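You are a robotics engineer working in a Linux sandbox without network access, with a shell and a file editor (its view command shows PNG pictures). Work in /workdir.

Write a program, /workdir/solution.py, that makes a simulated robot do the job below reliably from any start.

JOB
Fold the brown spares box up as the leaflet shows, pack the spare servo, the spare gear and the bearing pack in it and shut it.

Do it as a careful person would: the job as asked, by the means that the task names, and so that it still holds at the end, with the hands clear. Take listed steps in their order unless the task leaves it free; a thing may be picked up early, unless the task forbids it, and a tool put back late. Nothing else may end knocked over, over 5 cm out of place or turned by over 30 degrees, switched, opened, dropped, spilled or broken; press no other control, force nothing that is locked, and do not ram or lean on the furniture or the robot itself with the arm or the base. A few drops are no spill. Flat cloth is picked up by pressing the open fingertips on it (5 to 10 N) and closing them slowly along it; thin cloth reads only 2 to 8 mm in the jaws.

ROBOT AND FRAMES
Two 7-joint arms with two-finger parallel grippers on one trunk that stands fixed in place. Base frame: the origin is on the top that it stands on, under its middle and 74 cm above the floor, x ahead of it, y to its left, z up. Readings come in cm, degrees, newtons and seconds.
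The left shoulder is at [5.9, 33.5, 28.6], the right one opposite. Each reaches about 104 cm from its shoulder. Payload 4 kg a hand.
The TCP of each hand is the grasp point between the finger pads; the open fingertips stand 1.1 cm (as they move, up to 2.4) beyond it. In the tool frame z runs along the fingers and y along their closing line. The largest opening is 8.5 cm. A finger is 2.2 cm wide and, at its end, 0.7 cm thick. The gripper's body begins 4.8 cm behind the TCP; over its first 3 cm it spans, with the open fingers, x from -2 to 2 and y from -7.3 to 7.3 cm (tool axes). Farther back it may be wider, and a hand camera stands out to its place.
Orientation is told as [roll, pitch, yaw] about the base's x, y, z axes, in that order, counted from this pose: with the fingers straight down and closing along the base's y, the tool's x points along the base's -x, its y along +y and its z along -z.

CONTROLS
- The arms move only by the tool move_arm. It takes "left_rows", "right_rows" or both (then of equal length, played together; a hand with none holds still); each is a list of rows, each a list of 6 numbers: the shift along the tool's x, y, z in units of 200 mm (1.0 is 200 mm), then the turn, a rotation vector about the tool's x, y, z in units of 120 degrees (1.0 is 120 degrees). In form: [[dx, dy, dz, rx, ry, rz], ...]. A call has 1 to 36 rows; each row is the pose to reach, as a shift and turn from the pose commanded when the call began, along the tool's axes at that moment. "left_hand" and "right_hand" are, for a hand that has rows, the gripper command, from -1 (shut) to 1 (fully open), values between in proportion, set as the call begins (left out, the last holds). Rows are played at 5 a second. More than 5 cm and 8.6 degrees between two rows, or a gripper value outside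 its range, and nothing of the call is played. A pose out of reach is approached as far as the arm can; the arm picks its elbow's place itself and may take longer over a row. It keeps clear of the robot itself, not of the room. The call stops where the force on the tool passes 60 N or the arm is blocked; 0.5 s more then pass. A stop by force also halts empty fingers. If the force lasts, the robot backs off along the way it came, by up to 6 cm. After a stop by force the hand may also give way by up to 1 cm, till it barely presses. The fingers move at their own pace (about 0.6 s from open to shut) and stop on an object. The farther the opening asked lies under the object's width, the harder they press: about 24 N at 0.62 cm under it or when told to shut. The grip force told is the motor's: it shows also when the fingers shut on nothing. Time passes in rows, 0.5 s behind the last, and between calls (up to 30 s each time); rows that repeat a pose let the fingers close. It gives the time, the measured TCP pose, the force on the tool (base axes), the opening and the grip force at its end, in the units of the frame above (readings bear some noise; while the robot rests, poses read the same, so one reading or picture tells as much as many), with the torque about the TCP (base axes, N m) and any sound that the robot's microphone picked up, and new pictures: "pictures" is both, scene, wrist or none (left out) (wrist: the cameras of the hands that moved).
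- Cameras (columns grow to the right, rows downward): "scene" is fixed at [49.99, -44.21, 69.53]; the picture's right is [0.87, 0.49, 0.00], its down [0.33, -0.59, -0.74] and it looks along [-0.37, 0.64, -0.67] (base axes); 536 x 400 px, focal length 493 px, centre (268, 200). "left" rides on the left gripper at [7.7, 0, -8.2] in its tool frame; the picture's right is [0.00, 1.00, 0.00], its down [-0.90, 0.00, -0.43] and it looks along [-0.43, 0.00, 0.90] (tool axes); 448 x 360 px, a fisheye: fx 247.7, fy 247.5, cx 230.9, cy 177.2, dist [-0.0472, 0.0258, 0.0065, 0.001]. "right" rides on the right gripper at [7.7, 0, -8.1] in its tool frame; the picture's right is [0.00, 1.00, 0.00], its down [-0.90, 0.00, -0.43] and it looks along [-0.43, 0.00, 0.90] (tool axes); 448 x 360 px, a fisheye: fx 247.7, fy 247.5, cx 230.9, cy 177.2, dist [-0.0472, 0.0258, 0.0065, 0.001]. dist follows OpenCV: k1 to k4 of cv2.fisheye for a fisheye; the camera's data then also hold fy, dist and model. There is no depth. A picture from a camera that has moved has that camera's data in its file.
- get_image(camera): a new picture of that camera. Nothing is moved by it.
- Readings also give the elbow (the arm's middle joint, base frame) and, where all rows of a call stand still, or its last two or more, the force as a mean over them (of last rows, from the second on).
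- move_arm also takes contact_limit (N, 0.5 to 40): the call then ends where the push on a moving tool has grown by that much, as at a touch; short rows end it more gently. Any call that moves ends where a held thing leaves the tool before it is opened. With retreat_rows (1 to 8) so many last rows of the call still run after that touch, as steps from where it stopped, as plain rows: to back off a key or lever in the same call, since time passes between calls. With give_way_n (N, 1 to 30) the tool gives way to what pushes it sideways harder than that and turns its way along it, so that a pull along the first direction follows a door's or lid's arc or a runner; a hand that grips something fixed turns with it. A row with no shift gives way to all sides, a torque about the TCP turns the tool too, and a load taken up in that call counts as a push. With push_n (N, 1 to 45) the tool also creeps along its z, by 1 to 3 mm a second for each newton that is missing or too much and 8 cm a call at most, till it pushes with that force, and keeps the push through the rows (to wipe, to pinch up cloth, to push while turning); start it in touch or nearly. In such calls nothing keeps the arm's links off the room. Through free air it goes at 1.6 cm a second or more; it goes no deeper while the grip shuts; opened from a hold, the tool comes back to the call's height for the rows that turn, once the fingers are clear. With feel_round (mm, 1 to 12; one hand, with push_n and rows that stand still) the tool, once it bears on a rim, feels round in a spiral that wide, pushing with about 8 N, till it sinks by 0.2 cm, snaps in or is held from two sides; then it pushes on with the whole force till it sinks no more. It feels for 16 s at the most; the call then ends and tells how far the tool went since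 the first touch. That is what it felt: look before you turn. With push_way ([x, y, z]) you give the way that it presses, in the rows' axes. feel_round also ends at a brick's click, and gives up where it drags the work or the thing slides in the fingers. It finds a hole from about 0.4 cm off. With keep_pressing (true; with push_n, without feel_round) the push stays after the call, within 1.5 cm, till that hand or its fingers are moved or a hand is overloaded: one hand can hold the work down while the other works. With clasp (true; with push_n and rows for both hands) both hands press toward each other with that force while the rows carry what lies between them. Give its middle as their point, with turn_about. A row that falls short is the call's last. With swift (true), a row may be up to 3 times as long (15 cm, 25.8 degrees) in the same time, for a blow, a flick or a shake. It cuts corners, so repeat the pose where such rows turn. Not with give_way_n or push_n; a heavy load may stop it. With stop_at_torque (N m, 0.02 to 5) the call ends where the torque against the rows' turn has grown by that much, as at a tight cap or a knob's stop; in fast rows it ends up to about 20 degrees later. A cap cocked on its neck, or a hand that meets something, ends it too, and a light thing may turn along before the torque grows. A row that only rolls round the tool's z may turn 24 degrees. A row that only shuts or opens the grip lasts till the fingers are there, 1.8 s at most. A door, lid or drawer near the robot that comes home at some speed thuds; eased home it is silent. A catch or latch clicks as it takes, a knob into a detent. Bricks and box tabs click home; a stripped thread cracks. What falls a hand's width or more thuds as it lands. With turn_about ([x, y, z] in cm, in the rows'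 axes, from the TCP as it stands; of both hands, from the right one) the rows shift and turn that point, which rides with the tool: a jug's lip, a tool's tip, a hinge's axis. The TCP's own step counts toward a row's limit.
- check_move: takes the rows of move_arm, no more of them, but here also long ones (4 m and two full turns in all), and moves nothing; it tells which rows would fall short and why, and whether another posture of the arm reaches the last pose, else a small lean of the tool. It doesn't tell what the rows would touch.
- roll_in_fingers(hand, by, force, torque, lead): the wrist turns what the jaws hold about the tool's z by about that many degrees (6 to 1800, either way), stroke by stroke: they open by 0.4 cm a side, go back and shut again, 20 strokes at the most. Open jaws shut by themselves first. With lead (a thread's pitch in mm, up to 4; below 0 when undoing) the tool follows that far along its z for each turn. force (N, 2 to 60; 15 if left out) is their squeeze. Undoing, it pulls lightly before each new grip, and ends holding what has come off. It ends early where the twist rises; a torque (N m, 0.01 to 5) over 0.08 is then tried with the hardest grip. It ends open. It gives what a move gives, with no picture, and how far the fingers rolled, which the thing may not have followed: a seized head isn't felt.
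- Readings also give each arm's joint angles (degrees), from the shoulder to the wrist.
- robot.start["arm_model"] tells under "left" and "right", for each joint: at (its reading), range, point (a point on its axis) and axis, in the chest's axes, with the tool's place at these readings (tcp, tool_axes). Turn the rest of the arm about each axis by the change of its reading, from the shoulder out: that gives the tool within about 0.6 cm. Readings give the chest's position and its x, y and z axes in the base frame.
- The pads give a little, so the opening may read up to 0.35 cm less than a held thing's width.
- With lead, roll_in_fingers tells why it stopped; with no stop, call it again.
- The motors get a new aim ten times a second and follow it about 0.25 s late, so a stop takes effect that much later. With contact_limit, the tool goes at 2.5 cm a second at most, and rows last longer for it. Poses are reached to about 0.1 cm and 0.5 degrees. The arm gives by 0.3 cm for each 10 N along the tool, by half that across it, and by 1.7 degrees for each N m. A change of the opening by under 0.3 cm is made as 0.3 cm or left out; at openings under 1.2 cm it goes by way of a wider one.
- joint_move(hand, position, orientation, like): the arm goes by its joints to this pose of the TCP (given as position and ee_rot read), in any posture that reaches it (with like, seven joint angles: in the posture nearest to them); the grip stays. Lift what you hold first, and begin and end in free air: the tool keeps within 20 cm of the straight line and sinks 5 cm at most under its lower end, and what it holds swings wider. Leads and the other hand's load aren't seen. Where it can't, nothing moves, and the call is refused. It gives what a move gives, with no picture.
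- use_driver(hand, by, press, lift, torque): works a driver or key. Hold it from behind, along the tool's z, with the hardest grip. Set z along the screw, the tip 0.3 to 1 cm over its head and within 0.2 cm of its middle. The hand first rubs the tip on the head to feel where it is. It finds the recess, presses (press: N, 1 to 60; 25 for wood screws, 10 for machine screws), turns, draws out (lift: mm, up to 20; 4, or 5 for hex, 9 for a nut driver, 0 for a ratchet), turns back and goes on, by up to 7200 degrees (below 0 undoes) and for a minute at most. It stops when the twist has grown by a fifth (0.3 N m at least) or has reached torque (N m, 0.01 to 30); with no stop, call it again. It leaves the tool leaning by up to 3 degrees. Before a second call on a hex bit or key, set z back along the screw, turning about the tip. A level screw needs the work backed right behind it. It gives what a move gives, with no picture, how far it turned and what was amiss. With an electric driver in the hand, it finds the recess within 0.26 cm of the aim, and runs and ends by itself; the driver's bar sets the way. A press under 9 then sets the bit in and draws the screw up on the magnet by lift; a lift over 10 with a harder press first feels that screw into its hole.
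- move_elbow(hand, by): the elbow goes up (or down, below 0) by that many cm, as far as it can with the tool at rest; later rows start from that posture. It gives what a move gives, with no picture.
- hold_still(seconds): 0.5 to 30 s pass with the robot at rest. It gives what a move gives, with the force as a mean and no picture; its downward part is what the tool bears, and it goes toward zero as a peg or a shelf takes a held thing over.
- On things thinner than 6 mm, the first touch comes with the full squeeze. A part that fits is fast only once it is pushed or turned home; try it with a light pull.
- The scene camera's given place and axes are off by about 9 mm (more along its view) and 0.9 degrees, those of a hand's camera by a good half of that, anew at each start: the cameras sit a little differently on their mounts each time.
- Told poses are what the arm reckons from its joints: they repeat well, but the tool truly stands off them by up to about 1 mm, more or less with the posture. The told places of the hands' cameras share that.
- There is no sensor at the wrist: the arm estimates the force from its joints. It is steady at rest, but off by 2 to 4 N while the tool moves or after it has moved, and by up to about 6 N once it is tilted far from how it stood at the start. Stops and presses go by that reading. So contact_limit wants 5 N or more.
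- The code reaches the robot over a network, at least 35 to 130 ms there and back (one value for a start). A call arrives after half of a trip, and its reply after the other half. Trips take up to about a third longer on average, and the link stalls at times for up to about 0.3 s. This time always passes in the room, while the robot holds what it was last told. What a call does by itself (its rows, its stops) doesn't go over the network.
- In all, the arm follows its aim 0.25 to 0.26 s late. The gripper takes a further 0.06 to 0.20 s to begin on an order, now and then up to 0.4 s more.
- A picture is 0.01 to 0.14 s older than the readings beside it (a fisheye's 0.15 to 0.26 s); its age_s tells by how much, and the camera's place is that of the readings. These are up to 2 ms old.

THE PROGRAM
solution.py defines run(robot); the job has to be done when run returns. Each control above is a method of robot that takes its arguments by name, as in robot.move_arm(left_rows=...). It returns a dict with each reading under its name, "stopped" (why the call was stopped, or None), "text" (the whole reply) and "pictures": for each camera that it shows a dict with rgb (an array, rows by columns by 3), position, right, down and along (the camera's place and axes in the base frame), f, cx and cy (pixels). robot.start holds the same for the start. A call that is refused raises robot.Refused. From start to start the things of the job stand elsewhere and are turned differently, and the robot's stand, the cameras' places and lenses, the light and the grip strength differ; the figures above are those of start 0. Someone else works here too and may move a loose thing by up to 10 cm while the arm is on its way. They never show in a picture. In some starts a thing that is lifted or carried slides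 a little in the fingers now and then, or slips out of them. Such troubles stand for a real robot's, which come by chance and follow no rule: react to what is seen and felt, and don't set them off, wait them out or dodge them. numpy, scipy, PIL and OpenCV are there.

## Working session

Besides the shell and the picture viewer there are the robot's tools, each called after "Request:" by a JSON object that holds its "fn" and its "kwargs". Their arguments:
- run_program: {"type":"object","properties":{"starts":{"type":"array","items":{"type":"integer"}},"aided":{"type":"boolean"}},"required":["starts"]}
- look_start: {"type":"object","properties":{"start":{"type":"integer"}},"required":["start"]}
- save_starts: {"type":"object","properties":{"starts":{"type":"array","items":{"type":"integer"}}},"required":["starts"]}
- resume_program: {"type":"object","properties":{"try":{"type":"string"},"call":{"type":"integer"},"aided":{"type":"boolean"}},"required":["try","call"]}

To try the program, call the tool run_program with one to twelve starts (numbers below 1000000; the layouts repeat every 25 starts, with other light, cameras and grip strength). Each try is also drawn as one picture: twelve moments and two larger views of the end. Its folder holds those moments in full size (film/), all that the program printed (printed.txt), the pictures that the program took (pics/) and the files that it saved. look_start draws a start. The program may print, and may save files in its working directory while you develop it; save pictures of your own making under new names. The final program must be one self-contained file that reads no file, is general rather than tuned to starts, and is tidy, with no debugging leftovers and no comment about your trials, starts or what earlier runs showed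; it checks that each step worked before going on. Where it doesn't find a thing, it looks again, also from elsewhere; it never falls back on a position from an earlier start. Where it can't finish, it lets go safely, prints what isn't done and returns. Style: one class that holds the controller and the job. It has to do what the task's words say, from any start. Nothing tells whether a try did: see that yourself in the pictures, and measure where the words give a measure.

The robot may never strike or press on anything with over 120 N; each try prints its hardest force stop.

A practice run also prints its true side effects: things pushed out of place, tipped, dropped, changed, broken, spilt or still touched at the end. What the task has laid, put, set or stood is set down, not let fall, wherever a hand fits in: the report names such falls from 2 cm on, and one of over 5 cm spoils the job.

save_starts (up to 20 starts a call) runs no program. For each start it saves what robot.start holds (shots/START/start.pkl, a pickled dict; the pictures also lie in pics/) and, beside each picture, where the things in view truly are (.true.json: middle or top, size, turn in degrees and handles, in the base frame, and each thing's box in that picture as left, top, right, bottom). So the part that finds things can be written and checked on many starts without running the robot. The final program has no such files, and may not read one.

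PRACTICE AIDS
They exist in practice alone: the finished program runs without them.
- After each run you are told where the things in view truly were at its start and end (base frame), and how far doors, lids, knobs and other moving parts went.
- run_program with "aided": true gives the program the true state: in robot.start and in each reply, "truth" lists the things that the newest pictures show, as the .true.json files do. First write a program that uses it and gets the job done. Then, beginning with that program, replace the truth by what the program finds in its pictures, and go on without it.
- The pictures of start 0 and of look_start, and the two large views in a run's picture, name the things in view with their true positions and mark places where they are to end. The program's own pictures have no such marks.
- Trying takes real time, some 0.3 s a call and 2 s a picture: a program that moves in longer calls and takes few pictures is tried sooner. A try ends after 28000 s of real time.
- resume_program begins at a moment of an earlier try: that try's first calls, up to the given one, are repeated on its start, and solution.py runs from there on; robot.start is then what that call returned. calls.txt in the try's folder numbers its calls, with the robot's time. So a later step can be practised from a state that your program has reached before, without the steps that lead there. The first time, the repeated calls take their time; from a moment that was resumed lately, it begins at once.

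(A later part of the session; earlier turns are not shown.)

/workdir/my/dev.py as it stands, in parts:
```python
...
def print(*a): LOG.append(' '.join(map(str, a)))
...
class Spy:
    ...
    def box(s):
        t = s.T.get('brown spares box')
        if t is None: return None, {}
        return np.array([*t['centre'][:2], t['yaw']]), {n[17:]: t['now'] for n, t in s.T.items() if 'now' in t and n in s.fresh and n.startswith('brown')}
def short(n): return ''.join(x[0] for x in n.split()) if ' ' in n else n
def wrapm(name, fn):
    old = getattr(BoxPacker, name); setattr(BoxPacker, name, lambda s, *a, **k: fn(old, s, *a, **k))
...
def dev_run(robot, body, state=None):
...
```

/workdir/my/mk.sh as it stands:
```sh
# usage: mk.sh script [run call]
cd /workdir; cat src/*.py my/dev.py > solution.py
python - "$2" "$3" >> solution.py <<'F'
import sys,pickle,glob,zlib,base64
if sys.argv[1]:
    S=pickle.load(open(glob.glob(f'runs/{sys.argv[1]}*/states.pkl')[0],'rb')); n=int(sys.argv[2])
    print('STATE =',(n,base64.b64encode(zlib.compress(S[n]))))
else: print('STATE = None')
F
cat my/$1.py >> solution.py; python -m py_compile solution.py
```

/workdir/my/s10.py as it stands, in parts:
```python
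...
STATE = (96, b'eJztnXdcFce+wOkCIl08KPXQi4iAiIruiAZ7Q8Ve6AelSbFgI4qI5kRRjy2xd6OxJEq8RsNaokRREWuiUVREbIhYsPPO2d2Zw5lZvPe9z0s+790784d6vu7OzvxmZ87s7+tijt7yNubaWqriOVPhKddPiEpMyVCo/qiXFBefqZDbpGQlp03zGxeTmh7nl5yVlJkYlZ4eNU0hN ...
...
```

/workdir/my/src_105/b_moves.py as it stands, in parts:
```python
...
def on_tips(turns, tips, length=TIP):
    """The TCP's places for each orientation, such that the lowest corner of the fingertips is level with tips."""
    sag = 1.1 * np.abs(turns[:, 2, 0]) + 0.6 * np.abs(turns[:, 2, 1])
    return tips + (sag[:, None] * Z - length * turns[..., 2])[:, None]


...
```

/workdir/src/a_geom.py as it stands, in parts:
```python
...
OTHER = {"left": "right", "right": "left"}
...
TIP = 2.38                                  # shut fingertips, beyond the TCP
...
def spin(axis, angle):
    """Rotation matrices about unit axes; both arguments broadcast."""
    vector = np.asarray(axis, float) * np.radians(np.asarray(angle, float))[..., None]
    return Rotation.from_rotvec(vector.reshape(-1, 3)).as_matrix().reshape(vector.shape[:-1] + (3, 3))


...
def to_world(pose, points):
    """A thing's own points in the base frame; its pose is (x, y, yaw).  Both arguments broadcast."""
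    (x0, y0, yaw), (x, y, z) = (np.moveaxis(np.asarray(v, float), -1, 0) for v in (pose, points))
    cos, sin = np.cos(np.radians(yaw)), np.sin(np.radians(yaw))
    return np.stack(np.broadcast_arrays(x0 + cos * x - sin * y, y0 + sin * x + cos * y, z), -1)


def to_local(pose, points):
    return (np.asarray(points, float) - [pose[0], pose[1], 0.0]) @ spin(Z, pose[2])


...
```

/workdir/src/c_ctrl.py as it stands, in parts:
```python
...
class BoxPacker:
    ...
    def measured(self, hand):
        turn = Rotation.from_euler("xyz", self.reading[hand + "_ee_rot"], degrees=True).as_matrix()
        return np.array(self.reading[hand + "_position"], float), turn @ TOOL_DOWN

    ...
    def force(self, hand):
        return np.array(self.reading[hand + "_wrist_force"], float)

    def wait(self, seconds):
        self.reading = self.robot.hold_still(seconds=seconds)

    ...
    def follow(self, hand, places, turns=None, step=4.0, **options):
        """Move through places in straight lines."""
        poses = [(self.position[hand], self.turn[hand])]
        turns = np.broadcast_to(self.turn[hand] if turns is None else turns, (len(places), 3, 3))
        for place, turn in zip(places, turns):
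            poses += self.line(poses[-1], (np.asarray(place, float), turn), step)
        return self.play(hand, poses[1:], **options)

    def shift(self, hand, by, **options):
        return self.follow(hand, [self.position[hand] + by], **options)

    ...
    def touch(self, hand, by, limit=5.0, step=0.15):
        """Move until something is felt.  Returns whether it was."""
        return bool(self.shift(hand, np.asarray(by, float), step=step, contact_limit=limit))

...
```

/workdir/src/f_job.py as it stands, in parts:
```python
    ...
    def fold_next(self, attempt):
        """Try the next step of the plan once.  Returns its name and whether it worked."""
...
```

```bash
cd /workdir && sed -n 126,250p src/b_moves.py; cat > my/z3.py <<'F'
def _latch(old, s, hand):
    r = old(s, hand); u = spin(Z, s.pose[2])
    def truth(tag):
        s.robot.fresh = set()
        for c in (hand, 'scene'): s.robot.get_image(camera=c)
        q, A = s.robot.box(); p, R = s.measured(hand)
        print(tag, 'tip', to_local(s.pose, p + TIP * R[:, 2]).round(2).tolist(), 'F', s.force(hand) @ u, {short(k): A.get(k) for k in ('front wall', 'wall top', 'inner wall')})
    truth('latched')
    turn = s.turn[hand]
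    top = to_world(s.pose, on_tips((u.T @ turn)[None], np.array([[0.0, -6.6, 5.3]]))[0])[0]
    s.follow(hand, [s.position[hand] * [1, 1, 0] + (top[2] + 1.2) * Z, top + 1.2 * Z])
    s.touch(hand, -2.0 * Z); truth('touch')
    for k in range(5):
        s.shift(hand, -0.3 * Z, step=0.1); truth('press')
        if s.force(hand)[2] > 42: break
    s.wait(3.0); truth('held')
    s.shift(hand, 3.0 * Z, step=0.5); truth('off'); s.wait(20); truth('later')
    return r
wrapm('latch_inner_wall', _latch)
def run(robot): dev_run(robot, lambda s: s.fold_next(0), STATE)
F
sh my/mk.sh z3 105_start210 381 && echo ok
```

```text
def roll_stroke(angles):
    tips, states = roll_path(angles)
    turns, tilts = leanings([90, -90], [0, 12, 24], [0, 180])
    return make_stroke(turns, on_tips(turns, tips), states, 0.12 * tilts, samples=[0, 0, 1, 5, 7, 9, 11, 13],
                       presses=True)


def raise_stroke(angles):
    """Push on the lid's creased flap with the shut fingers: friction swings the back wall up."""
    swing = np.array([0, 0, 0, *np.arange(4.0, 105.0, 4.0)])
    lid = np.interp(swing, [0, 12, 40], [0.0, 7.0, 14.0])
    flap = np.interp(swing, [0, 8, 40], [88.0, 85.0, 68.0])
    states = [{**angles, "back wall": s - a, "lid": a, "lid flap": b} for s, a, b in zip(swing, lid, flap)]
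    tips = np.array([on_panel(state, "lid flap", 0.0, 28.4, 0.0) for state in states]) + 1.1 * Y
    tips[:2] += [[0.0, 4.0, 5.0], [0.0, 4.0, 0.0]]
    states[:2] = [angles, angles]
    turns, tilts = leanings([90, -90], [0, 12, 24], [0, 180])
    return make_stroke(turns, on_tips(turns, tips), states, 0.1 * tilts)


def shut_strokes(angles):
    """Shut the lid with two hands, point for point in step; `phases` names each point's part.

    The rear hand pushes the lid over while the front hand braces the front wall.  The front hand then
    takes the lid by its flap, the rear hand goes behind the back wall as a stop, and the front hand
    tucks the flap in and presses the lid home.
    """
    def state(lid, flap):
        return {**angles, "back wall": 90.0, "lid": lid, "lid flap": flap}

    def behind(creases):
        if creases["back wall"] + creases["lid"] < 90:
            return on_panel(creases, "lid", 0.0, 26.94, 0.0) - 2.9 * Z
        return on_panel(creases, "lid", 0.0, 24.0, 0.0)

    def on_flap(lid, flap):
        return on_panel(state(lid, flap), "lid flap", 0.0, 28.9, 0.0)

    def add(phase, creases, rear=None, front=None, tilt=None):
        """Add a point, at which all that is left out stays as it was."""
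        point = [phase, creases, rear, front, tilt]
        line.append([line[-1][n] if part is None else part for n, part in enumerate(point)])

    line, brace = [], np.array([0.0, -7.9, 5.1])
    start = behind({**angles, "back wall": angles["back wall"] - 17})
    add("hover", angles, start + 6 * Z, brace - 6 * BRACE, 28.0)
    add("brace", angles, front=brace)
    add("push", angles, rear=start)
    for swing in np.linspace(angles["back wall"] + angles["lid"], 151.0, 24):
        pushed = {**angles, "back wall": min(swing - 10.0, 90.0), "lid": max(swing - 90.0, 10.0)}
        add("push", pushed, rear=behind(pushed))
    held, slid = state(57.0, angles["lid flap"]), behind(pushed) + [0, 2.6, -1.5]
    add("push", held, rear=slid)
    for point in (brace + [0, -1, 1.5], brace + [0, -3.5, 3.5]):
        add("unbrace", held, front=point)
    for point in (brace + [0, -4, 8.5], on_flap(60, 44) + [0, -2, 2.5]):
        add("reach", held, front=point, tilt=20.0)
    for lid, flap in ((60, 44), (62, 55), (64, 64)):
        add("take", state(lid, flap), front=on_flap(lid, flap))
    for point in (slid + [0, 2, 3], [0, 10, 12], [0, 9, 3.8], [0, 7.75, 3.8]):
        add("stop", state(64, 64), rear=point)
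    for lid, flap, tilt in ((64, 70, 20), (65, 80, 20), (66, 90, 20), (68, 100, 20), (69, 108, 20), (72, 110, 20),
                            (75, 110, 18), (77, 106, 13), (78.5, 103, 8), (79.7, 100, 6)):
        add("tuck", state(lid, flap), front=on_flap(lid, flap), tilt=tilt)
    tucked, last = state(79.0, 95.0), line[-1][3]
    add("leave", tucked, front=last + [0, -1.2, 0.1])
    for point in (last + [0, -3, 1.2], [0, -9, 11], [0, -3, 11], [0, -3, 8.5]):
        add("over", tucked, front=point, tilt=20.0)
    add("press", state(90.0, 90.0), front=[0, -3, 5.3])
    phases, states, rear, front, front_tilts = zip(*line)
    phases = np.array(phases)
    samples = [0, 1, 2, 12, 20, *np.flatnonzero(phases[1:] != phases[:-1])[2:], -1]

    turns, tilts = leanings([90, -90], [0, 15, 27], [0, 180, 90])
    edge = 1.1 * np.sign(turns[..., 1:2, 0]) * turns[..., 0]
    rear = make_stroke(turns, np.array(rear) + (edge - TIP * turns[..., 2])[:, None], states, 0.08 * tilts,
                       samples=samples, touching=FINGER_BALLS + 8)
    turns, tilts = leanings([90, -90], [0, 15, 27], [0, 180])
    turns = spin(X, front_tilts) @ turns[:, None]
    braced = np.isin(phases, ["hover", "brace", "push", "unbrace"])
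    edge = np.where(braced[:, None], 0.0, 1.1) * np.sign(turns[..., 1:2, 0]) * turns[..., 0]
    front = make_stroke(turns, np.array(front) - edge - TIP * turns[..., 2], states, 0.08 * tilts,
                        samples=samples, presses=True)
    rear.phases = phases
    return rear, front


def step_strokes(name):
    """The strokes of the working and of the holding hand for a step, clear of all that is folded by then."""
    angles = {}
    for stage in STAGES[:1 + next(n for n, stage in enumerate(STAGES) if name in stage)]:
        for other in stage:
            angles.update(OUTCOME[other] if other != name else {})
    if name == "lid":
        return shut_strokes(angles)
    if name in CREASES:
        work = crease_stroke(angles, name)
        middle = np.array([0.0, 21.0 if "lid" in name else 0.0])
        spots = middle - np.array([[0, 0], [4.5, 0], [3, 3], [3, -3]]) @ [PANELS[name][2][:2], PANELS[name][2][1::-1]]
    elif "ear" in name:
        work, spots = ear_stroke(angles, name), [(x, y) for x in (-4, 4) for y in (-3, 3, 10)]
    elif name == "back wall":
        work, spots = raise_stroke(angles), [(0, 0), (0, -2), (-3, 0), (3, 0)]
    elif name == "front wall":
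        work, spots = front_wall_stroke(angles), [(0, 0), (0, 4), (-4, 3), (4, 3)]
    else:
        work, spots = roll_stroke(angles), [(0, 2.5), (0, 4.5), (-3, 4), (3, 4)]
    return work, hold_stroke([work.states[j] for j in work.samples[1:]], spots)


def make_step(name):
    """A step's two strokes, with what each pair of their variants costs for the hands being close."""
    work, hold = step_strokes(name)
    beside = np.array(hold.samples)[np.minimum(np.arange(len(work.samples)), len(hold.samples) - 1)]
    holding = hand_balls(hold.places[:, beside], hold.turns[:, beside])
    gaps = [ball_gap(hand_balls(places[work.samples], turns[work.samples], work.openings.max()), holding).min(-1)
            for places, turns in zip(work.places, work.turns)]
    crowding = shortfall(np.array(gaps), *HAND_MARGIN)
    support = [[x, SUPPORT[name], 0.0] for x in (-6.0, 6.0) if name in SUPPORT]
    return SimpleNamespace(work=work, hold=hold, beside=beside, crowding=crowding, support=support,
                           least=(work.cost[:, None] + hold.cost + crowding).min())


ok
```

Request:
{"fn": "resume_program", "kwargs": {"try": "105_start210", "call": 381, "aided": true}}

```text
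start 210: the program ran to its end; ended at 833 s after 88 calls; force stops 0; side effects: none; picture: runs/111_start210/film.png
truly, at the start (base frame, cm): brown spares box middle [5.9, -13.8, 0.2], turned -178.0 degrees; spare servo middle [0.0, 17.6, 1.0], turned 65.0 degrees; brown spares box inside top [5.9, -14.0, 0.3], turned -178.0 degrees; bearing pack middle [20.2, -61.3, 1.1], turned -19.0 degrees; box leaflet middle [39.0, -23.3, 13.3], turned -107.0 degrees; brown spares box left lid wing middle [17.6, -33.4, 0.2], turned to 0.0 degrees (shut 90.0, open 0.0); brown spares box left back ear middle [18.3, -23.5, 0.2], turned to 0.0 degrees (shut 90.0, open 0.0)
truly, at the end (base frame, cm): brown spares box middle [33.4, 19.8, 0.2], turned 136.0 degrees; spare servo middle [-2.0, 22.1, 1.0], turned -61.0 degrees; brown spares box inside top [33.3, 19.7, 0.3], turned 136.0 degrees; spare gear middle [22.0, -50.0, 1.0], turned 166.0 degrees; bearing pack middle [20.2, -61.3, 1.1], turned -19.0 degrees; brown spares box left back ear middle [33.5, 9.8, 2.6], turned to 92.0 degrees (shut 90.0, open 0.0); brown spares box back wall middle [26.5, 12.6, 0.2], turned to 0.0 degrees (shut 90.0, open 0.0); brown spares box right back ear middle [23.3, 19.4, 2.6], turned to 89.4 degrees (shut 90.0, open 0.0); brown spares box wall top middle [38.5, 25.1, 5.0], turned to 89.0 degrees (shut 90.0, open 0.0); brown spares box left side middle [40.4, 13.1, 2.6], turned to 89.2 degrees (shut 90.0, open 0.0); brown spares box front wall middle [38.8, 25.4, 2.6], turned to 89.4 degrees (shut 90.0, open 0.0); brown spares box inner wall middle [38.3, 24.9, 2.6], turned to 90.1 degrees (shut 90.0, open 0.0); brown spares box right side middle [26.5, 26.6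, 2.6], turned to 89.2 degrees (shut 90.0, open 0.0); brown spares box lid middle [19.8, 5.7, 0.2], turned to -0.1 degrees (shut 90.0, open 0.0); brown spares box left lid wing middle [27.6, -2.2, 0.2], turned to 0.1 degrees (shut 90.0, open 0.0); brown spares box right lid wing middle [11.7, 13.1, 0.2], turned to 0.1 degrees (shut 90.0, open 0.0)
truly, parts that move: brown spares box left lid wing turns from 90 (shut) to 0 (open) degrees: 0 at the start, 0 to 0.1 on the way, 0.1 at the end; brown spares box left back ear turns from 90 (shut) to 0 (open) degrees: 0 at the start, -12.6 to 155.2 on the way, 92 at the end; brown spares box inner wall turns from 90 (shut) to 0 (open) degrees: 0 at the start, 0 to 125.4 on the way, 90.1 at the end; brown spares box wall top turns from 90 (shut) to 0 (open) degrees: -0 at the start, -0 to 90.3 on the way, 89 at the end; brown spares box front wall turns from 90 (shut) to 0 (open) degrees: -0 at the start, -0 to 92.2 on the way, 89.4 at the end; brown spares box left front ear turns from 90 (shut) to 0 (open) degrees: -0 at the start, -12.6 to 160.3 on the way, 89.6 at the end; brown spares box right front ear turns from 90 (shut) to 0 (open) degrees: -0 at the start, -5 to 157.5 on the way, 89.6 at the end; brown spares box left side turns from 90 (shut) to 0 (open) degrees: 0 at the start, 0 to 140.6 on the way, 89.2 at the end
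FINISHED
```

```bash
cd /workdir && cut -c1-170 runs/111*/log.txt
```

```text
== 381 wall top t=708
  posture 3 right 12 bend 34.2 True 1.3s 1
  posture 7 right 18 bend 12.7 True 1.5s 0
  look 16 [ 33.2  19.6 137. ] err [0.21, -0.49, -1.02]  {}
  by left x -0.0 -1.0 0.0 z 0.0 0.0 -1.0 hold -1.0 5.5 2.9 z 0.4 -0.4 -0.8
  hold [0.04, -0.11] [-7.6 15.1 44.6] 
  roll True peak 36 NOTE
    47 heard: click, click
latched tip [0.25, -6.0, 1.63] F [ 1.  -1.1  1. ] {'fw': 89.4, 'wt': 89.1, 'iw': 90.0}
touch tip [0.05, -6.62, 4.46] F [-0.2 -0.8  2.1] {'fw': 89.4, 'wt': 89.1, 'iw': 90.1}
press tip [0.07, -6.58, 4.16] F [-0.6 -0.6  2.3] {'fw': 89.4, 'wt': 89.1, 'iw': 90.1}
press tip [0.07, -6.61, 3.9] F [-0.4 -0.3  2.6] {'fw': 89.4, 'wt': 89.1, 'iw': 90.1}
press tip [0.04, -6.61, 3.61] F [-0.6  0.4  1.7] {'fw': 89.4, 'wt': 89.1, 'iw': 90.1}
press tip [0.07, -6.61, 3.26] F [ 0.2 -0.2  1.9] {'fw': 89.4, 'wt': 89.1, 'iw': 90.1}
press tip [0.07, -6.58, 2.97] F [-0.1  0.3  2.7] {'fw': 89.4, 'wt': 89.1, 'iw': 90.1}
held tip [0.07, -6.58, 2.98] F [-0.2  0.2  2.7] {'fw': 89.4, 'wt': 89.1, 'iw': 90.1}
off tip [0.05, -6.59, 5.96] F [-0.  -0.4  0.3] {'fw': 89.4, 'wt': 89.1, 'iw': 90.1}
later tip [0.05, -6.58, 5.94] F [-0.1 -0.4  0.3] {'fw': 89.4, 'wt': 89.0, 'iw': 90.1}
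  look 88 [ 33.4  19.8 136. ] err [-0.07, -0.1, -0.08]  {'fw': (90, 89), 'rs': (91, 89), 'ls': (90, 89)}
FINISHED
t=833 calls=88 real=79
```

```bash
cd /workdir && grep "== .* wall top" runs/105_start2{20,11,08}/log.txt; cat > my/z3.py <<'F'
def truth(s, hand, tag, cams=True):
    s.robot.fresh = set(); u = spin(Z, s.pose[2])
    for c in (hand, OTHER[hand], 'scene') if cams else (): s.robot.get_image(camera=c)
    q, A = s.robot.box(); p, R = s.measured(hand)
    print(tag, 'tip', to_local(s.pose, p + TIP * R[:, 2]).round(2).tolist(), 'F', s.force(hand) @ u, {short(k): A.get(k) for k in ('front wall', 'wall top', 'inner wall')} if cams else '', to_local(s.pose, [*q[:2], 0])[:2].round(2) if cams else '')
def _rub(old, s, hand, lean):
    sh = s.shift
    def shift(*a, **k):
        r = sh(*a, **k); truth(s, hand, '  rub', s.clicked); return r
    s.shift = shift; old(s, hand, lean); del s.shift; s.face = s.measured(hand)[0]
wrapm('rub_down', _rub)
def _latch(old, s, hand):
    r = old(s, hand); u = spin(Z, s.pose[2]); truth(s, hand, 'latched')
    top = (s.face - u @ Y * 1.0) * [1, 1, 0] + (5.3 + TIP) * Z
    s.follow(hand, [s.position[hand] * [1, 1, 0] + (top[2] + 1.2) * Z, top + 1.2 * Z])
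    s.touch(hand, -2.0 * Z); truth(s, hand, 'touch')
    for k in range(6):
        s.shift(hand, -0.3 * Z, step=0.1); truth(s, hand, 'press')
        if s.force(hand)[2] > 42: break
    s.wait(3.0); truth(s, hand, 'held')
    s.shift(hand, 3.0 * Z, step=0.5); truth(s, hand, 'off'); s.wait(20); truth(s, hand, 'later')
    return r
wrapm('latch_inner_wall', _latch)
def run(robot): dev_run(robot, lambda s: s.fold_next(0), STATE)
F
N=$(grep "== .* wall top" runs/105_start211/log.txt | cut -d' ' -f2); sh my/mk.sh z3 105_start211 $N && echo ok $N
```

```text
runs/105_start220/log.txt:== 399 wall top t=750
runs/105_start211/log.txt:== 440 wall top t=758
runs/105_start208/log.txt:== 331 wall top t=614
ok 440
```

Request:
{"fn": "resume_program", "kwargs": {"try": "105_start211", "call": 440, "aided": true}}

```text
start 211: the program ran to its end; ended at 919 s after 135 calls; force stops 0; side effects: none; picture: runs/112_start211/film.png
truly, at the start (base frame, cm): brown spares box middle [8.7, 15.9, 0.2], turned -171.0 degrees; spare servo middle [32.0, 42.5, 1.0], turned 50.0 degrees; brown spares box inside top [8.7, 15.7, 0.3], turned -171.0 degrees; spare gear middle [22.0, 40.2, 1.0], turned 1.0 degrees; bearing pack middle [13.0, -21.7, 1.1], turned 163.0 degrees; box leaflet middle [43.5, 1.6, 13.3], turned -103.0 degrees; brown spares box left lid wing middle [22.7, -2.1, 0.2], turned to 0.0 degrees (shut 90.0, open 0.0); brown spares box left back ear middle [22.1, 7.8, 0.2], turned to 0.0 degrees (shut 90.0, open 0.0); brown spares box left side middle [20.6, 17.7, 0.2], turned to 0.0 degrees (shut 90.0, open 0.0); brown spares box lid middle [11.7, -3.5, 0.2], turned to 0.0 degrees (shut 90.0, open 0.0); brown spares box back wall middle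 [10.2, 5.9, 0.2], turned to -0.0 degrees (shut 90.0, open 0.0); brown spares box lid flap middle [13.1, -12.5, 0.2], turned to 0.0 degrees (shut 90.0, open 0.0); brown spares box left front ear middle [19.0, 27.8, 0.2], turned to -0.0 degrees (shut 90.0, open 0.0); brown spares box right lid wing middle [0.9, -5.5, 0.2], turned to 0.0 degrees (shut 90.0, open 0.0)
truly, at the end (base frame, cm): brown spares box middle [26.7, 24.5, 0.2], turned -22.0 degrees; spare servo middle [54.2, 29.6, 1.0], turned 120.0 degrees; brown spares box inside top [26.8, 24.7, 0.3], turned -22.0 degrees; bearing pack middle [21.7, -25.8, 1.1], turned 60.0 degrees; brown spares box left back ear middle [23.0, 33.9, 2.6], turned to 90.5 degrees (shut 90.0, open 0.0); brown spares box back wall middle [30.5, 33.8, 0.2], turned to -0.0 degrees (shut 90.0, open 0.0); brown spares box right back ear middle [36.0, 28.7, 2.6], turned to 88.4 degrees (shut 90.0, open 0.0); brown spares box wall top middle [23.9, 17.7, 5.0], turned to 84.0 degrees (shut 90.0, open 0.0); brown spares box front wall middle [23.8, 17.4, 2.6], turned to 89.4 degrees (shut 90.0, open 0.0); brown spares box inner wall middle [24.1, 18.0, 2.7], turned to 95.1 degrees (shut 90.0, open 0.0); brown spares box left side middle [17.8, 28.2, 2.6], turned to 88.9 degrees (shut 90.0, open 0.0); brown spares box right side middle [35.7, 20.8, 2.6], turned to 88.9 degrees (shut 90.0, open 0.0); brown spares box right front ear middle [30.2, 15.1, 2.6], turned to 89.6 degrees (shut 90.0, open 0.0); brown spares box lid middle [34.2, 42.7, 0.2], turned to -0.0 degrees (shut 90.0, open 0.0); brown spares box left lid wing middle [24.1, 47.1, 0.2], turned to 0.1 degrees (shut 90.0, open 0.0); brown spares box right lid wing middle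 [44.5, 38.8, 0.2], turned to 0.1 degrees (shut 90.0, open 0.0)
truly, parts that move: brown spares box left lid wing turns from 90 (shut) to 0 (open) degrees: 0 at the start, 0 to 0.1 on the way, 0.1 at the end; brown spares box left back ear turns from 90 (shut) to 0 (open) degrees: 0 at the start, -4.4 to 152 on the way, 90.5 at the end; brown spares box left side turns from 90 (shut) to 0 (open) degrees: 0 at the start, 0 to 136.6 on the way, 88.9 at the end; brown spares box lid turns from 90 (shut) to 0 (open) degrees: 0 at the start, -0.7 to 0.8 on the way, -0 at the end; brown spares box back wall turns from 90 (shut) to 0 (open) degrees: -0 at the start, -0.2 to 0.6 on the way, -0 at the end; brown spares box lid flap turns from 90 (shut) to 0 (open) degrees: 0 at the start, 0 to 0 on the way, 0 at the end; brown spares box left front ear turns from 90 (shut) to 0 (open) degrees: -0 at the start, -4.4 to 158 on the way, 89.6 at the end; brown spares box right lid wing turns from 90 (shut) to 0 (open) degrees: 0 at the start, 0 to 0.1 on the way, 0.1 at the end
FINISHED
```

```bash
cd /workdir && cut -c1-170 runs/112*/log.txt
```

```text
== 440 wall top t=758
  look 11 [ 30.3  34.4 -22. ] err [0.62, -0.22, -0.97]  {}
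  tow 21 [ 30.  34. -21.] -> [ 27.   24.6 -21.1] goal [ 27.  25. -21.]
  by right x -0.0 -1.0 0.0 z -0.4 0.0 -0.9 hold 0.0 5.9 2.6 z -0.0 -0.6 -0.8
  hold [-0.01, 0.03] [ 0.7  2.7 43.3] 
  roll True peak 15 
  rub tip [0.12, -5.29, 2.52] F [-1.7 14.5  2. ]  
  rub tip [0.11, -5.62, 2.32] F [-0.2 12.7  0.6]  
  rub tip [0.12, -5.91, 2.19] F [-1.3 14.1  0.1]  
  rub tip [0.06, -6.06, 2.14] F [-2.6 18.1  0.7]  
  rub tip [0.04, -6.12, 2.13] F [-2.3 18.   0.7]  
  rub tip [0.04, -6.16, 2.12] F [-3.2 17.8  5.2]  
  rub tip [0.04, -6.18, 2.11] F [-3.6 18.3 10.1]  
  rub tip [0.05, -6.19, 2.08] F [-3.4 18.9 12.6]  
  rub tip [0.11, -6.19, 2.05] F [-3.2 18.4 17.5]  
  rub tip [0.11, -6.2, 2.01] F [-3.9 19.8 20.1]  
  rub tip [0.12, -6.18, 1.89] F [-4.1 18.5 23.1]  
  rub tip [0.12, -6.17, 1.72] F [-3.  18.7 25.5]  
  rub tip [0.17, -6.18, 1.62] F [-3.5 19.8 29.4]  
  rub tip [0.14, -6.05, 1.45] F [-4.8 22.6 26.8]  
  rub tip [0.15, -6.1, 0.51] F [-1.7 25.6 16.5]  
  rub tip [0.03, -7.1, 2.39] F [-2.5 19.3 -6.1]  
  rub tip [0.02, -7.1, 2.38] F [-1.7 19.6 -1.3]  
  rub tip [0.02, -7.11, 2.37] F [-1.1 17.9  2.9]  
  rub tip [0.03, -7.1, 2.36] F [-1.4 18.7  7.2]  
  rub tip [0.07, -7.1, 2.17] F [-1.3 20.2 10.5]  
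  rub tip [0.06, -7.13, 2.04] F [-0.5 19.6 12.2]  
  rub tip [0.06, -7.1, 1.95] F [-1.5 19.8 15.9]  
  rub tip [0.1, -7.11, 1.85] F [-0.9 20.1 19.9]  
  rub tip [0.1, -7.1, 1.67] F [-1.1 20.2 21.8]  
  rub tip [0.13, -7.11, 1.58] F [-1.4 19.1 24.4]  
  rub tip [0.15, -7.09, 1.45] F [ 0.  20.4 26.5]  
    75 heard: click, click
  rub tip [0.13, -7.03, 1.34] F [-0.2 21.5 28. ] {'fw': 89.4, 'wt': 80.9, 'iw': 98.4} [-0.3 -1.3]
  rub tip [0.16, -6.99, 0.49] F [-1.2 26.4 17.8] {'fw': 89.4, 'wt': 82.2, 'iw': 97.3} [-0.3 -1.3]
latched tip [0.2, -5.53, 1.16] F [ 0.9 -0.4 -1.5] {'fw': 89.5, 'wt': 81.2, 'iw': 97.8} [-0.3 -1.3]
touch tip [0.12, -8.0, 5.34] F [-1.2  0.9  2.6] {'fw': 89.5, 'wt': 81.2, 'iw': 97.8} [-0.4 -1.2]
press tip [0.13, -7.97, 5.27] F [-1.  -0.6  6.4] {'fw': 89.5, 'wt': 81.2, 'iw': 97.8} [-0.3 -1.2]
press tip [0.14, -7.91, 5.24] F [-1.1 -1.2 10.2] {'fw': 90.1, 'wt': 81.2, 'iw': 97.8} [-0.3 -1.1]
press tip [0.15, -7.88, 5.21] F [-0.1 -2.4 15.2] {'fw': 90.5, 'wt': 81.2, 'iw': 97.8} [-0.3 -1.1]
press tip [0.14, -7.87, 5.2] F [-0.8 -3.5 20.2] {'fw': 90.6, 'wt': 81.2, 'iw': 97.8} [-0.3 -1.1]
press tip [0.14, -7.85, 5.18] F [-0.7 -5.2 25.2] {'fw': 90.6, 'wt': 82.3, 'iw': 96.8} [-0.3 -1.1]
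press tip [0.14, -7.84, 5.16] F [-0.6 -6.5 29.1] {'fw': 90.6, 'wt': 83.9, 'iw': 95.2} [-0.3 -1.1]
held tip [0.12, -7.79, 5.16] F [-0.5 -5.9 29. ] {'fw': 90.6, 'wt': 84.0, 'iw': 95.1} [-0.3 -1.1]
off tip [0.13, -7.99, 6.58] F [0.  1.6 0.4] {'fw': 89.4, 'wt': 84.1, 'iw': 95.0} [-0.3 -1.1]
later tip [0.13, -7.99, 6.54] F [0.1 1.7 0.3] {'fw': 89.4, 'wt': 84.0, 'iw': 95.1} [-0.4 -1. ]
  look 135 [ 26.7  24.5 -22. ] err [0.05, 0.01, 0.04]  {'fw': (89, 89), 'ls': (84, 89), 'rs': (88, 89)}
FINISHED
t=918 calls=135 real=109
```

```bash
cd /workdir && cat src/*.py | md5sum && md5sum my/solution_110.py solution.py && wc -l src/*.py && ls runs | tail -20
```

```text
69e81ae96bbafbc7c1b1a64e09505d1f  -
69e81ae96bbafbc7c1b1a64e09505d1f  my/solution_110.py
9a218047820cec5191714506ad561ed0  solution.py
   317 src/a_geom.py
   306 src/b_moves.py
   463 src/b_vision.py
   322 src/c_ctrl.py
   180 src/d_plan.py
   158 src/e_see.py
   430 src/f_job.py
    26 src/g_end.py
  2202 total
105_start220
105_start223
106_start216
107_start205
108_start205
109_start216
110_start300
110_start301
110_start302
110_start303
110_start305
110_start306
110_start310
110_start314
110_start316
110_start318
110_start320
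110_start322
111_start210
112_start211
```

```bash
cd /workdir && cat src/f_job.py
```

```text
    # ----------------------------------------------------------------------------- moving things
    @staticmethod
    def has_moved(before, after, size=11.5):
        """Whether two poses of a thing differ by much; a turn counts by what it does at a distance of size."""
        return np.abs(wrap(after - before)) @ [1.0, 1.0, np.radians(size)] > 2.0

    def tow(self, entry):
        """Slide the box one leg nearer to where an entry of the plan wants it."""
        stroke = tow_stroke(self.angles)
        pinch = bool(raised_sides(self.angles))
        goal = entry.pose if pinch else np.append(entry.pose[:2], self.pose[2])
        vias = [leg.poses[-1] for leg in entry.legs[:-1] if self.has_moved(self.pose, leg.poses[-1])]
        entry.legs = self.tow_legs(self.pose, goal, self.angles, stroke, vias)
        if entry.legs is None:
            self.make_plan()
            return
        self.clear_items()
        hand, index, poses = entry.legs[0].hand, entry.legs[0].index, entry.legs[0].poses
        places = to_world(poses, stroke.places[index, 1])
        turns = spin(Z, poses[:, 2]) @ stroke.turns[index, 1]
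        self.make_room(hand, places, turns)
        self.go(hand, to_world(self.pose, stroke.places[index, 0]), turns[0], opening=stroke.openings[0])
        stayed = self.look()
        if self.has_moved(poses[0], self.pose):
            return
        (over, down), (turn, _) = self.placed(self.pose, stroke, index)
        if not stayed:
            self.make_room(hand, places, turns)
            self.go(hand, over, turn, opening=stroke.openings[0])
        if pinch:
            self.follow(hand, [over, down], turn)
            self.grip(hand, 0.0)
            if 0.12 < self.opening(hand) < 0.8:
                self.follow(hand, places[1:], turns[1:], step=1.5)
                self.pose = self.pose_held(hand, stroke, index)
            self.release(hand, stroke.openings[0])
        else:
            way = np.append(poses[-1, :2] - self.pose[:2], 0.0)
            way *= min(1.0, 13.0 / np.linalg.norm(way))
            slip = 0.3 * way
            self.follow(hand, [over - slip / 2], turn)
            self.drag(hand, down - slip / 2, way + slip)
            self.pose = self.pose + way
        self.look()

    def drag(self, hand, place, way):
        """Press on the flat blank and slide it along the table."""
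        self.follow(hand, [place + 0.7 * Z])
        self.touch(hand, -1.7 * Z)
        shifts = np.linspace(0.0 * way, way, int(np.linalg.norm(way) / 0.65) + 2)
        self.push(hand, 12.0, -Z, [*np.zeros((5, 3)), *shifts, way])
        self.let_go(hand)

    def nudge(self, name, length=7.0):
        """Push an item that no arm can grasp to where one can.  Returns False if that cannot be done either."""
        stroke, start = nudge_stroke(length), self.items[name]
        if min(self.grasp_costs(hand, name, start[None]).min() for hand in HANDS) < np.inf:
            return False
        ways = np.arange(0.0, 360.0, 15.0)
        frames, goals = start * [1, 1, 0] + ways[:, None] * Z, start + length * heading(ways)
        path = np.linspace(start, goals, 5, axis=1)[:, 2:] * [1, 1, 0] + ITEM_HEIGHT * Z
        room = np.minimum(self.room_distance(path), inside(self.table, path)).min(-1) - ITEM_RADIUS
        room = np.minimum(room, self.loose_gap((path, np.array([ITEM_RADIUS])), besides=name))
        tolls = np.min([self.grasp_costs(hand, name, goals).min(-1) for hand in HANDS], 0)
        tolls = np.minimum(tolls, 30.0) + shortfall(room, 3.0, -2.0)
        fingers = hand_balls(to_world(frames[:, None], stroke.places[:, 1]),
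                             spin(Z, ways)[:, None] @ stroke.turns[:, 1])
        tolls = tolls[:, None] + shortfall(self.loose_gap(fingers, besides=name), 1.2, -0.4)
        costs = np.array([self.reach_costs(hand, frames, stroke) for hand in HANDS]) + tolls
        if costs.min() == np.inf:
            return False
        side, way, index = np.unravel_index(np.argmin(costs), costs.shape)
        places, turns = self.placed(frames[way], stroke, index)
        if self.hover(name, HANDS[side], places[0], turns[0], 0.0):
            places += (self.items[name] - start) * [1, 1, 0]
            self.follow(HANDS[side], places, contact_limit=10.0)
            self.shift(HANDS[side], 7.0 * Z - heading(ways[way]))
            self.find_again(name)
        return True

    def find_again(self, name, cameras=CAMERAS):
        """Bring an item's pose up to date.  Returns whether the arms could stay where they are for that."""
        seen = self.see_item(name, self.views_of(self.shoot(cameras)), sought=True)
        if not seen:
            self.seek_item(name)
        return seen

    def hover(self, name, hand, position, turn, opening):
        """Take a hand over an item and look at it closely.  Returns whether it lies where it was thought to."""
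        before = self.items[name]
        self.go(hand, position, turn, opening)
        stayed = self.find_again(name, [hand])
        if self.has_moved(before, self.items[name], 5.0):
            return False
        if not stayed:
            self.go(hand, position, turn, opening)
        return True

    def pose_held(self, hand, stroke, index):
        """The box's pose, from that of the hand that pinches it."""
        position, turn = self.measured(hand)
        yaw = azimuth_of((turn @ stroke.turns[index, 1].T)[:, 0])
        return np.append((position - to_world([0, 0, yaw], stroke.places[index, 1]))[:2], yaw)

    def release(self, hand, opening):
        """Open the fingers and rise."""
        for _ in range(2):
            self.grip(hand, opening)
        self.shift(hand, 7.0 * Z)

    def carry(self, name, goals, tolls, height=0.0):
        """Pick an item up and set it down at the best of some poses.  Returns False if no arm can."""
        stroke = self.grasps[name]
        choice = self.choose_grasp(name, goals, tolls, height)
        if choice is None:
            return False
        hand, index, goal = choice
        width = stroke.widths[index]
        (over, down), (turn, _) = self.placed(self.items[name], stroke, index)
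        (above, set_down), (end_turn, _) = self.placed(goal, stroke, index)
        self.make_room(hand, np.array([over, down, above, set_down]), np.array([turn, turn, end_turn, end_turn]))
        if not self.hover(name, hand, over, turn, width + JAW_ROOM):
            return True
        (over, down), (turn, _) = self.placed(self.items[name], stroke, index)
        self.follow(hand, [over, down + 3.0 * Z], turn)
        self.touch(hand, -3.0 * Z, limit=10.0, step=0.5)
        self.grip(hand, 0.0)
        self.loads[hand] = name

        def holding():
            return 1.2 < self.opening(hand) < width + JAW_ROOM - 0.4

        if holding() and not self.shift(hand, over - down):
            try:
                self.go(hand, above + height * Z, end_turn)
            except Unfinished:
                if holding():
                    raise
        if holding():
            self.follow(hand, [self.position[hand] * [1, 1, 0] + (set_down[2] + height + 2.5) * Z])
            self.touch(hand, -2.6 * Z, limit=8.0, step=0.3)
        self.release(hand, max(self.opening(hand), width) + 1.4)
        self.loads[hand] = None
        self.find_again(name)
        return True

    def clear_items(self):
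        """Move the items that lie where the box or the hands will have to go."""
        for name in ITEMS:
            for _ in range(5):
                if name in self.packed or self.in_the_way(self.items[name][None])[0] <= 0:
                    break
                spots = self.free_spots(name)
                tolls = 0.1 * np.linalg.norm(spots[:, :2] - self.items[name][:2], axis=-1)
                if not (self.carry(name, spots, tolls) or self.nudge(name)):
                    break

    def pack(self, name):
        """Put an item on its place on the box's floor."""
        for _ in range(8):
            x, y, _ = np.abs(to_local(self.pose, self.items[name] * [1, 1, 0]))
            if x < 6.8 and y < 4.6:
                self.packed.append(name)
                return
            slot = to_world(self.pose, [*ITEMS[name].slot, 0.0])
            if not self.carry(name, slot + np.arange(0.0, 360.0, 30.0)[:, None] * Z, np.zeros(12), CARD):
                spots = self.free_spots(name)
                reach = np.max([self.grasp_costs(hand, name, spots).min(-1) for hand in HANDS], 0)
                if not (self.carry(name, spots, reach) or self.nudge(name)):
                    self.seek_item(name)
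        raise Unfinished(f"the {name} could not be packed")

    # ---------------------------------------------------------------------------------- folding
    def reach_station(self):
        """Get the box to where the next step can be done.  Returns the working hand and both variants."""
        for _ in range(14):
            self.clear_items()
            entry = self.plan[0]
            cost, *choice = self.assign(self.pose, entry.name)
            cost += self.step_room(self.pose, entry.name, self.angles)[0]
            off = np.linalg.norm(self.pose[:2] - entry.pose[:2])
            if cost < max(entry.cost + 2.5, FAIR_COST) and off < 3.0:
                entry.legs = []
                return choice
            if off < 0.7 and (abs(wrap(self.pose[2] - entry.pose[2])) < 2.0 or not raised_sides(self.angles)):
                self.make_plan()
            else:
                self.tow(entry)
        raise Unfinished("the box could not be moved to where the arms reach it")

    def bring_hands(self, hand, i, k):
        """Bring both hands over their places for the next step.  Returns whether they got there."""
        step = self.steps[self.plan[0].name]
        moves = [(arm, *(part[0] for part in self.placed(self.pose, stroke, index)), stroke.openings[0])
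                 for arm, stroke, index in ((OTHER[hand], step.hold, k), (hand, step.work, i))]
        if self.arm_gap(*moves[0]) < 2.0:
            moves.reverse()
        try:
            self.go(*moves[0])
            self.travel(*moves[1])
        except Unfinished:
            for arm in HANDS:
                self.park(arm)
            return False
        return True

    def engage(self):
        """Get the box and both hands ready for the next step.  Returns the working hand and both variants."""
        for _ in range(4):
            choice = self.reach_station()
            if self.bring_hands(*choice):
                before, stayed = self.pose, self.look()
                if not self.has_moved(before, self.pose) and (stayed or self.bring_hands(*choice)):
                    return choice
        raise Unfinished("the hands could not be brought to the box")

    def overbend(self, hand, seconds):
        """Make up for the arm's give at the end of a swing, and stay there while the crease sets."""
        goal = self.position[hand]
        for _ in range(2):
            lag = goal - self.measured(hand)[0]
            if np.linalg.norm(lag) > 0.12 and np.linalg.norm(self.force(hand)) < 20.0:
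                self.shift(hand, lag * min(1.0, 0.7 / np.linalg.norm(lag)))
        self.wait(seconds)

    def feel_edge(self, hand, place, outward, force):
        """Slide the fingers along the table until they bear on a flat panel's edge.  Returns whether they do."""
        self.follow(hand, [place - 0.15 * Z], step=0.25)
        rest, way = self.force(hand) @ outward, EDGE_GAP - 0.3
        while (place - self.measured(hand)[0]) @ outward < EDGE_GAP + 1.5:
            if self.shift(hand, -way * outward, step=0.2):
                break
            missing = force - (self.force(hand) @ outward - rest)
            if missing < 1.0:
                return True
            way = np.clip(0.035 * missing, 0.12, 0.4)
        return False

    def swing_panel(self, name, hand, places, attempt):
        """Crease a panel or an ear, then let it spring back under the fingers.  Returns whether it was swung."""
        swing = np.array([state[name] for state in self.steps[name].work.states])
        outward = spin(Z, self.pose[2]) @ PANELS[name][2]
        if self.follow(hand, [places[1] + 0.8 * Z * (name in CREASES)], contact_limit=12.0):
            return False
        if name in CREASES and self.angles.get(name, 0.0) < 12.0:
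            if not self.feel_edge(hand, places[1], outward, 14.0 + 2.0 * attempt):
                return False
            places = places + ((self.measured(hand)[0] - places[1]) @ outward + EDGE_GAP) * outward
            places += np.outer(np.interp(swing, [20, 70], [1.0, 0.0]), self.position[hand] - places[2])
            stopped = self.follow(hand, places[3:12], step=0.2) or self.follow(hand, places[12:])
        else:
            stopped = self.follow(hand, places[1:])
        if stopped and np.linalg.norm(self.position[hand] - places[-1]) > 2.0:
            return False
        self.overbend(hand, {"inner wall": 3.0, "lid flap": 0.5}.get(name, 15.0))
        self.follow(hand, places[swing > 0.4 * swing[-1]][::-2])
        self.shift(hand, (1.5 * outward if name in CREASES else 0.0) + 0.5 * Z)
        return True

    def raise_front_wall(self, hand, places):
        """Swing the front wall up by the inner wall.  Returns whether the fingers had hold of that."""
        if self.follow(hand, places[1:2], contact_limit=12.0):
            return False
        self.grip(hand, 0.0)
        pinched = self.opening(hand) > 0.12
        if pinched:
            self.follow(hand, places[2:])
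            self.wait(5.0)
            self.follow(hand, places[-1:-8:-1])
        for _ in range(2):
            self.grip(hand, 4.0)
        return pinched

    def rub_down(self, hand, lean):
        """Keep the fingers flat against the inner wall and draw it down, by friction and by the step above the pads."""
        frame = spin(Z, self.pose[2])
        for _ in range(36):
            _, squeeze, press = self.force(hand) @ frame
            position, turn = self.measured(hand)
            _, y, z = to_local(self.pose, position + TIP * turn[:, 2])
            if press > (38.0 if self.clicked else 42.0) or z < 0.9 or y < -7.6:
                return
            skew = np.clip(0.7 * (np.degrees(-turn[:, 2] @ frame[:, 1]) - lean), -1.0, 1.0)
            step = [0.0, np.clip(0.04 * (squeeze - 21.0), -0.3, 0.1), -0.28 * (squeeze > 17.0 or press > 8.0)]
            if self.shift(hand, frame @ step, turns=spin(frame @ X, skew) @ self.turn[hand], step=0.11):
                return

    def roll_over(self, hand, places):
        """Push the front wall up and take the fingers down inside it.  Returns whether they got there.

        The inner wall may land on the ears' tips; it slides off as the fingers go on toward the front.
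        """
        if self.follow(hand, places[:2]) or self.follow(hand, places[2:6], step=0.5, contact_limit=20.0):
            return False
        for x, y, z in places[6:]:
            lowest = self.position[hand][2] - (48.0 - self.force(hand)[2]) / 28.0
            self.follow(hand, [(x, y, max(z, lowest))], step=0.15)
        self.angles["inner wall"] = max(self.angles["inner wall"], 55.0)
        return self.measured(hand)[0][2] < places[-1, 2] + 1.5

    def latch_inner_wall(self, hand):
        """Roll the inner wall over the ears and rub it down.  Returns whether its tabs clicked home."""
        frame, turn = spin(Z, self.pose[2]), self.turn[hand]
        places = to_world(self.pose, on_tips((frame.T @ turn)[None], roll_path(self.angles)[0])[0])
        self.clicked = False
        if self.roll_over(hand, places):
            self.angles.update(UNLATCHED)
            for lean in (0.0, 1.0, -0.7):
                self.rub_down(hand, lean)
                if self.clicked:
                    break
                self.shift(hand, (places[-1] - self.position[hand]) * Z, step=0.2)
            self.follow(hand, [self.measured(hand)[0] + frame @ [0.0, 0.0, 0.3]], step=0.3)
            self.follow(hand, [self.position[hand] + frame @ [0.0, 1.5, 0.3]], turn, step=0.5)
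        return self.clicked

    def raise_back_wall(self, hand, places):
        """Swing the back wall up with the lid.  Returns whether the hand went all the way."""
        stopped = self.follow(hand, places[1:3], step=1.0) or self.follow(hand, places[3:])
        if not stopped:
            self.wait(15.0)
            self.follow(hand, places[:12:-1])
        self.shift(hand, spin(Z, self.pose[2]) @ [0.0, 3.0, 3.0])
        return not stopped

    def shut_lid(self, rear, paths):
        """Shut the lid with both hands.  Returns whether its flap went in and it went down."""
        front, phases, frame = OTHER[rear], self.steps["lid"].work.phases, spin(Z, self.pose[2])

        def part(hand, phase, step, **options):
            places, turns = paths[hand]
            return self.follow(hand, places[phases == phase] + drift, turns[phases == phase], step=step, **options)

        drift = self.take_hold(front, paths[front][0][1], frame @ BRACE, 35.0)
        if drift is None:
            self.let_go(front, -frame @ BRACE)
            return False
        self.pose = self.pose + drift
        part(rear, "push", 2.0)
        self.let_go(front, -frame @ BRACE, 0.2)
        part(front, "unbrace", 2.0)
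        part(front, "reach", 4.0)
        part(front, "take", 0.5)
        part(rear, "stop", 3.0)
        tucked = not part(front, "tuck", 0.3, contact_limit=18.0)
        part(front, "leave", 0.15)
        part(front, "over", 2.0)
        shut = tucked and not part(front, "press", 0.2, contact_limit=20.0)
        if shut:
            self.wait(15.0)
        self.shift(front, 3.0 * Z, step=0.3)
        self.shift(rear, frame @ [0.0, 2.0, 0.0], step=0.3)
        self.shift(front, 7.0 * Z)
        self.shift(rear, 10.0 * Z)
        return shut

    def fold_held(self, name, hand, paths, attempt):
        """Fold with one hand while the other holds the box down.  Returns whether the stroke went through."""
        for arm, (places, turns) in paths.items():
            self.follow(arm, places[:1], turns[:1])
        drift = self.take_hold(OTHER[hand], paths[OTHER[hand]][0][-1], -Z, 45.0 if name == "wall top" else 38.0)
        through = False
        if drift is not None:
            self.pose, places = self.pose + drift, paths[hand][0] + drift
            if name == "front wall":
                through = self.raise_front_wall(hand, places)
            elif name == "wall top":
                through = self.latch_inner_wall(hand)
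            elif name == "back wall":
                through = self.raise_back_wall(hand, places)
            else:
                through = self.swing_panel(name, hand, places, attempt)
            height = max(self.position[hand][2] + 4.0, 9.5)
            self.follow(hand, [np.append(place[:2], height) for place in (self.position[hand], places[0])])
        self.let_go(OTHER[hand])
        return through

    def fold_next(self, attempt):
        """Try the next step of the plan once.  Returns its name and whether it worked."""
        hand, i, k = self.engage()
        name = self.plan[0].name
        step = self.steps[name]
        paths = {hand: self.placed(self.pose, step.work, i), OTHER[hand]: self.placed(self.pose, step.hold, k)}
        step.work.cost[i] += 1.5                # another try had better go about it differently
        step.hold.cost[k] += 1.0
        through = self.shut_lid(hand, paths) if name == "lid" else self.fold_held(name, hand, paths, attempt)
        return name, self.check_step(name, through)

    def check_step(self, name, through):
        """See whether a step has worked; look again closely unless its stroke went through and it seems so."""
        def enough():
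            return all(self.angles[crease] >= least for crease, least in ENOUGH[name].items())

        before = self.angles
        self.look(name, through)
        if not (through and enough()):
            likely, shots = through or enough(), self.close_shots(name)
            self.angles = before
            self.look(name, likely, shots)
        if enough():
            self.angles.update({crease: angle for crease, angle in OUTCOME[name].items() if crease not in ENOUGH[name]})
        return enough()

    # ---------------------------------------------------------------------------------- the job
    def do_job(self):
        """Look round, plan, and work through the plan."""
        self.survey()
        self.make_plan()
        self.reach_station()
        self.study_blank()
        self.do_steps()

    def do_steps(self):
        """Fold step by step, trying each up to four times, and pack the items before the lid is shut."""
        attempt = 0
        while self.plan:
            if self.plan[0].name == "lid":
                self.reach_station()
                for name in ITEMS:
                    if name not in self.packed:
                        self.pack(name)
            name, worked = self.fold_next(attempt)
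            attempt = 0 if worked else attempt + 1
            if worked:
                self.done.append(self.plan.pop(0).name)
            elif attempt == 4:
                raise Unfinished(f"the {name} did not stay folded")
        for hand in HANDS:
            self.park(hand)
```

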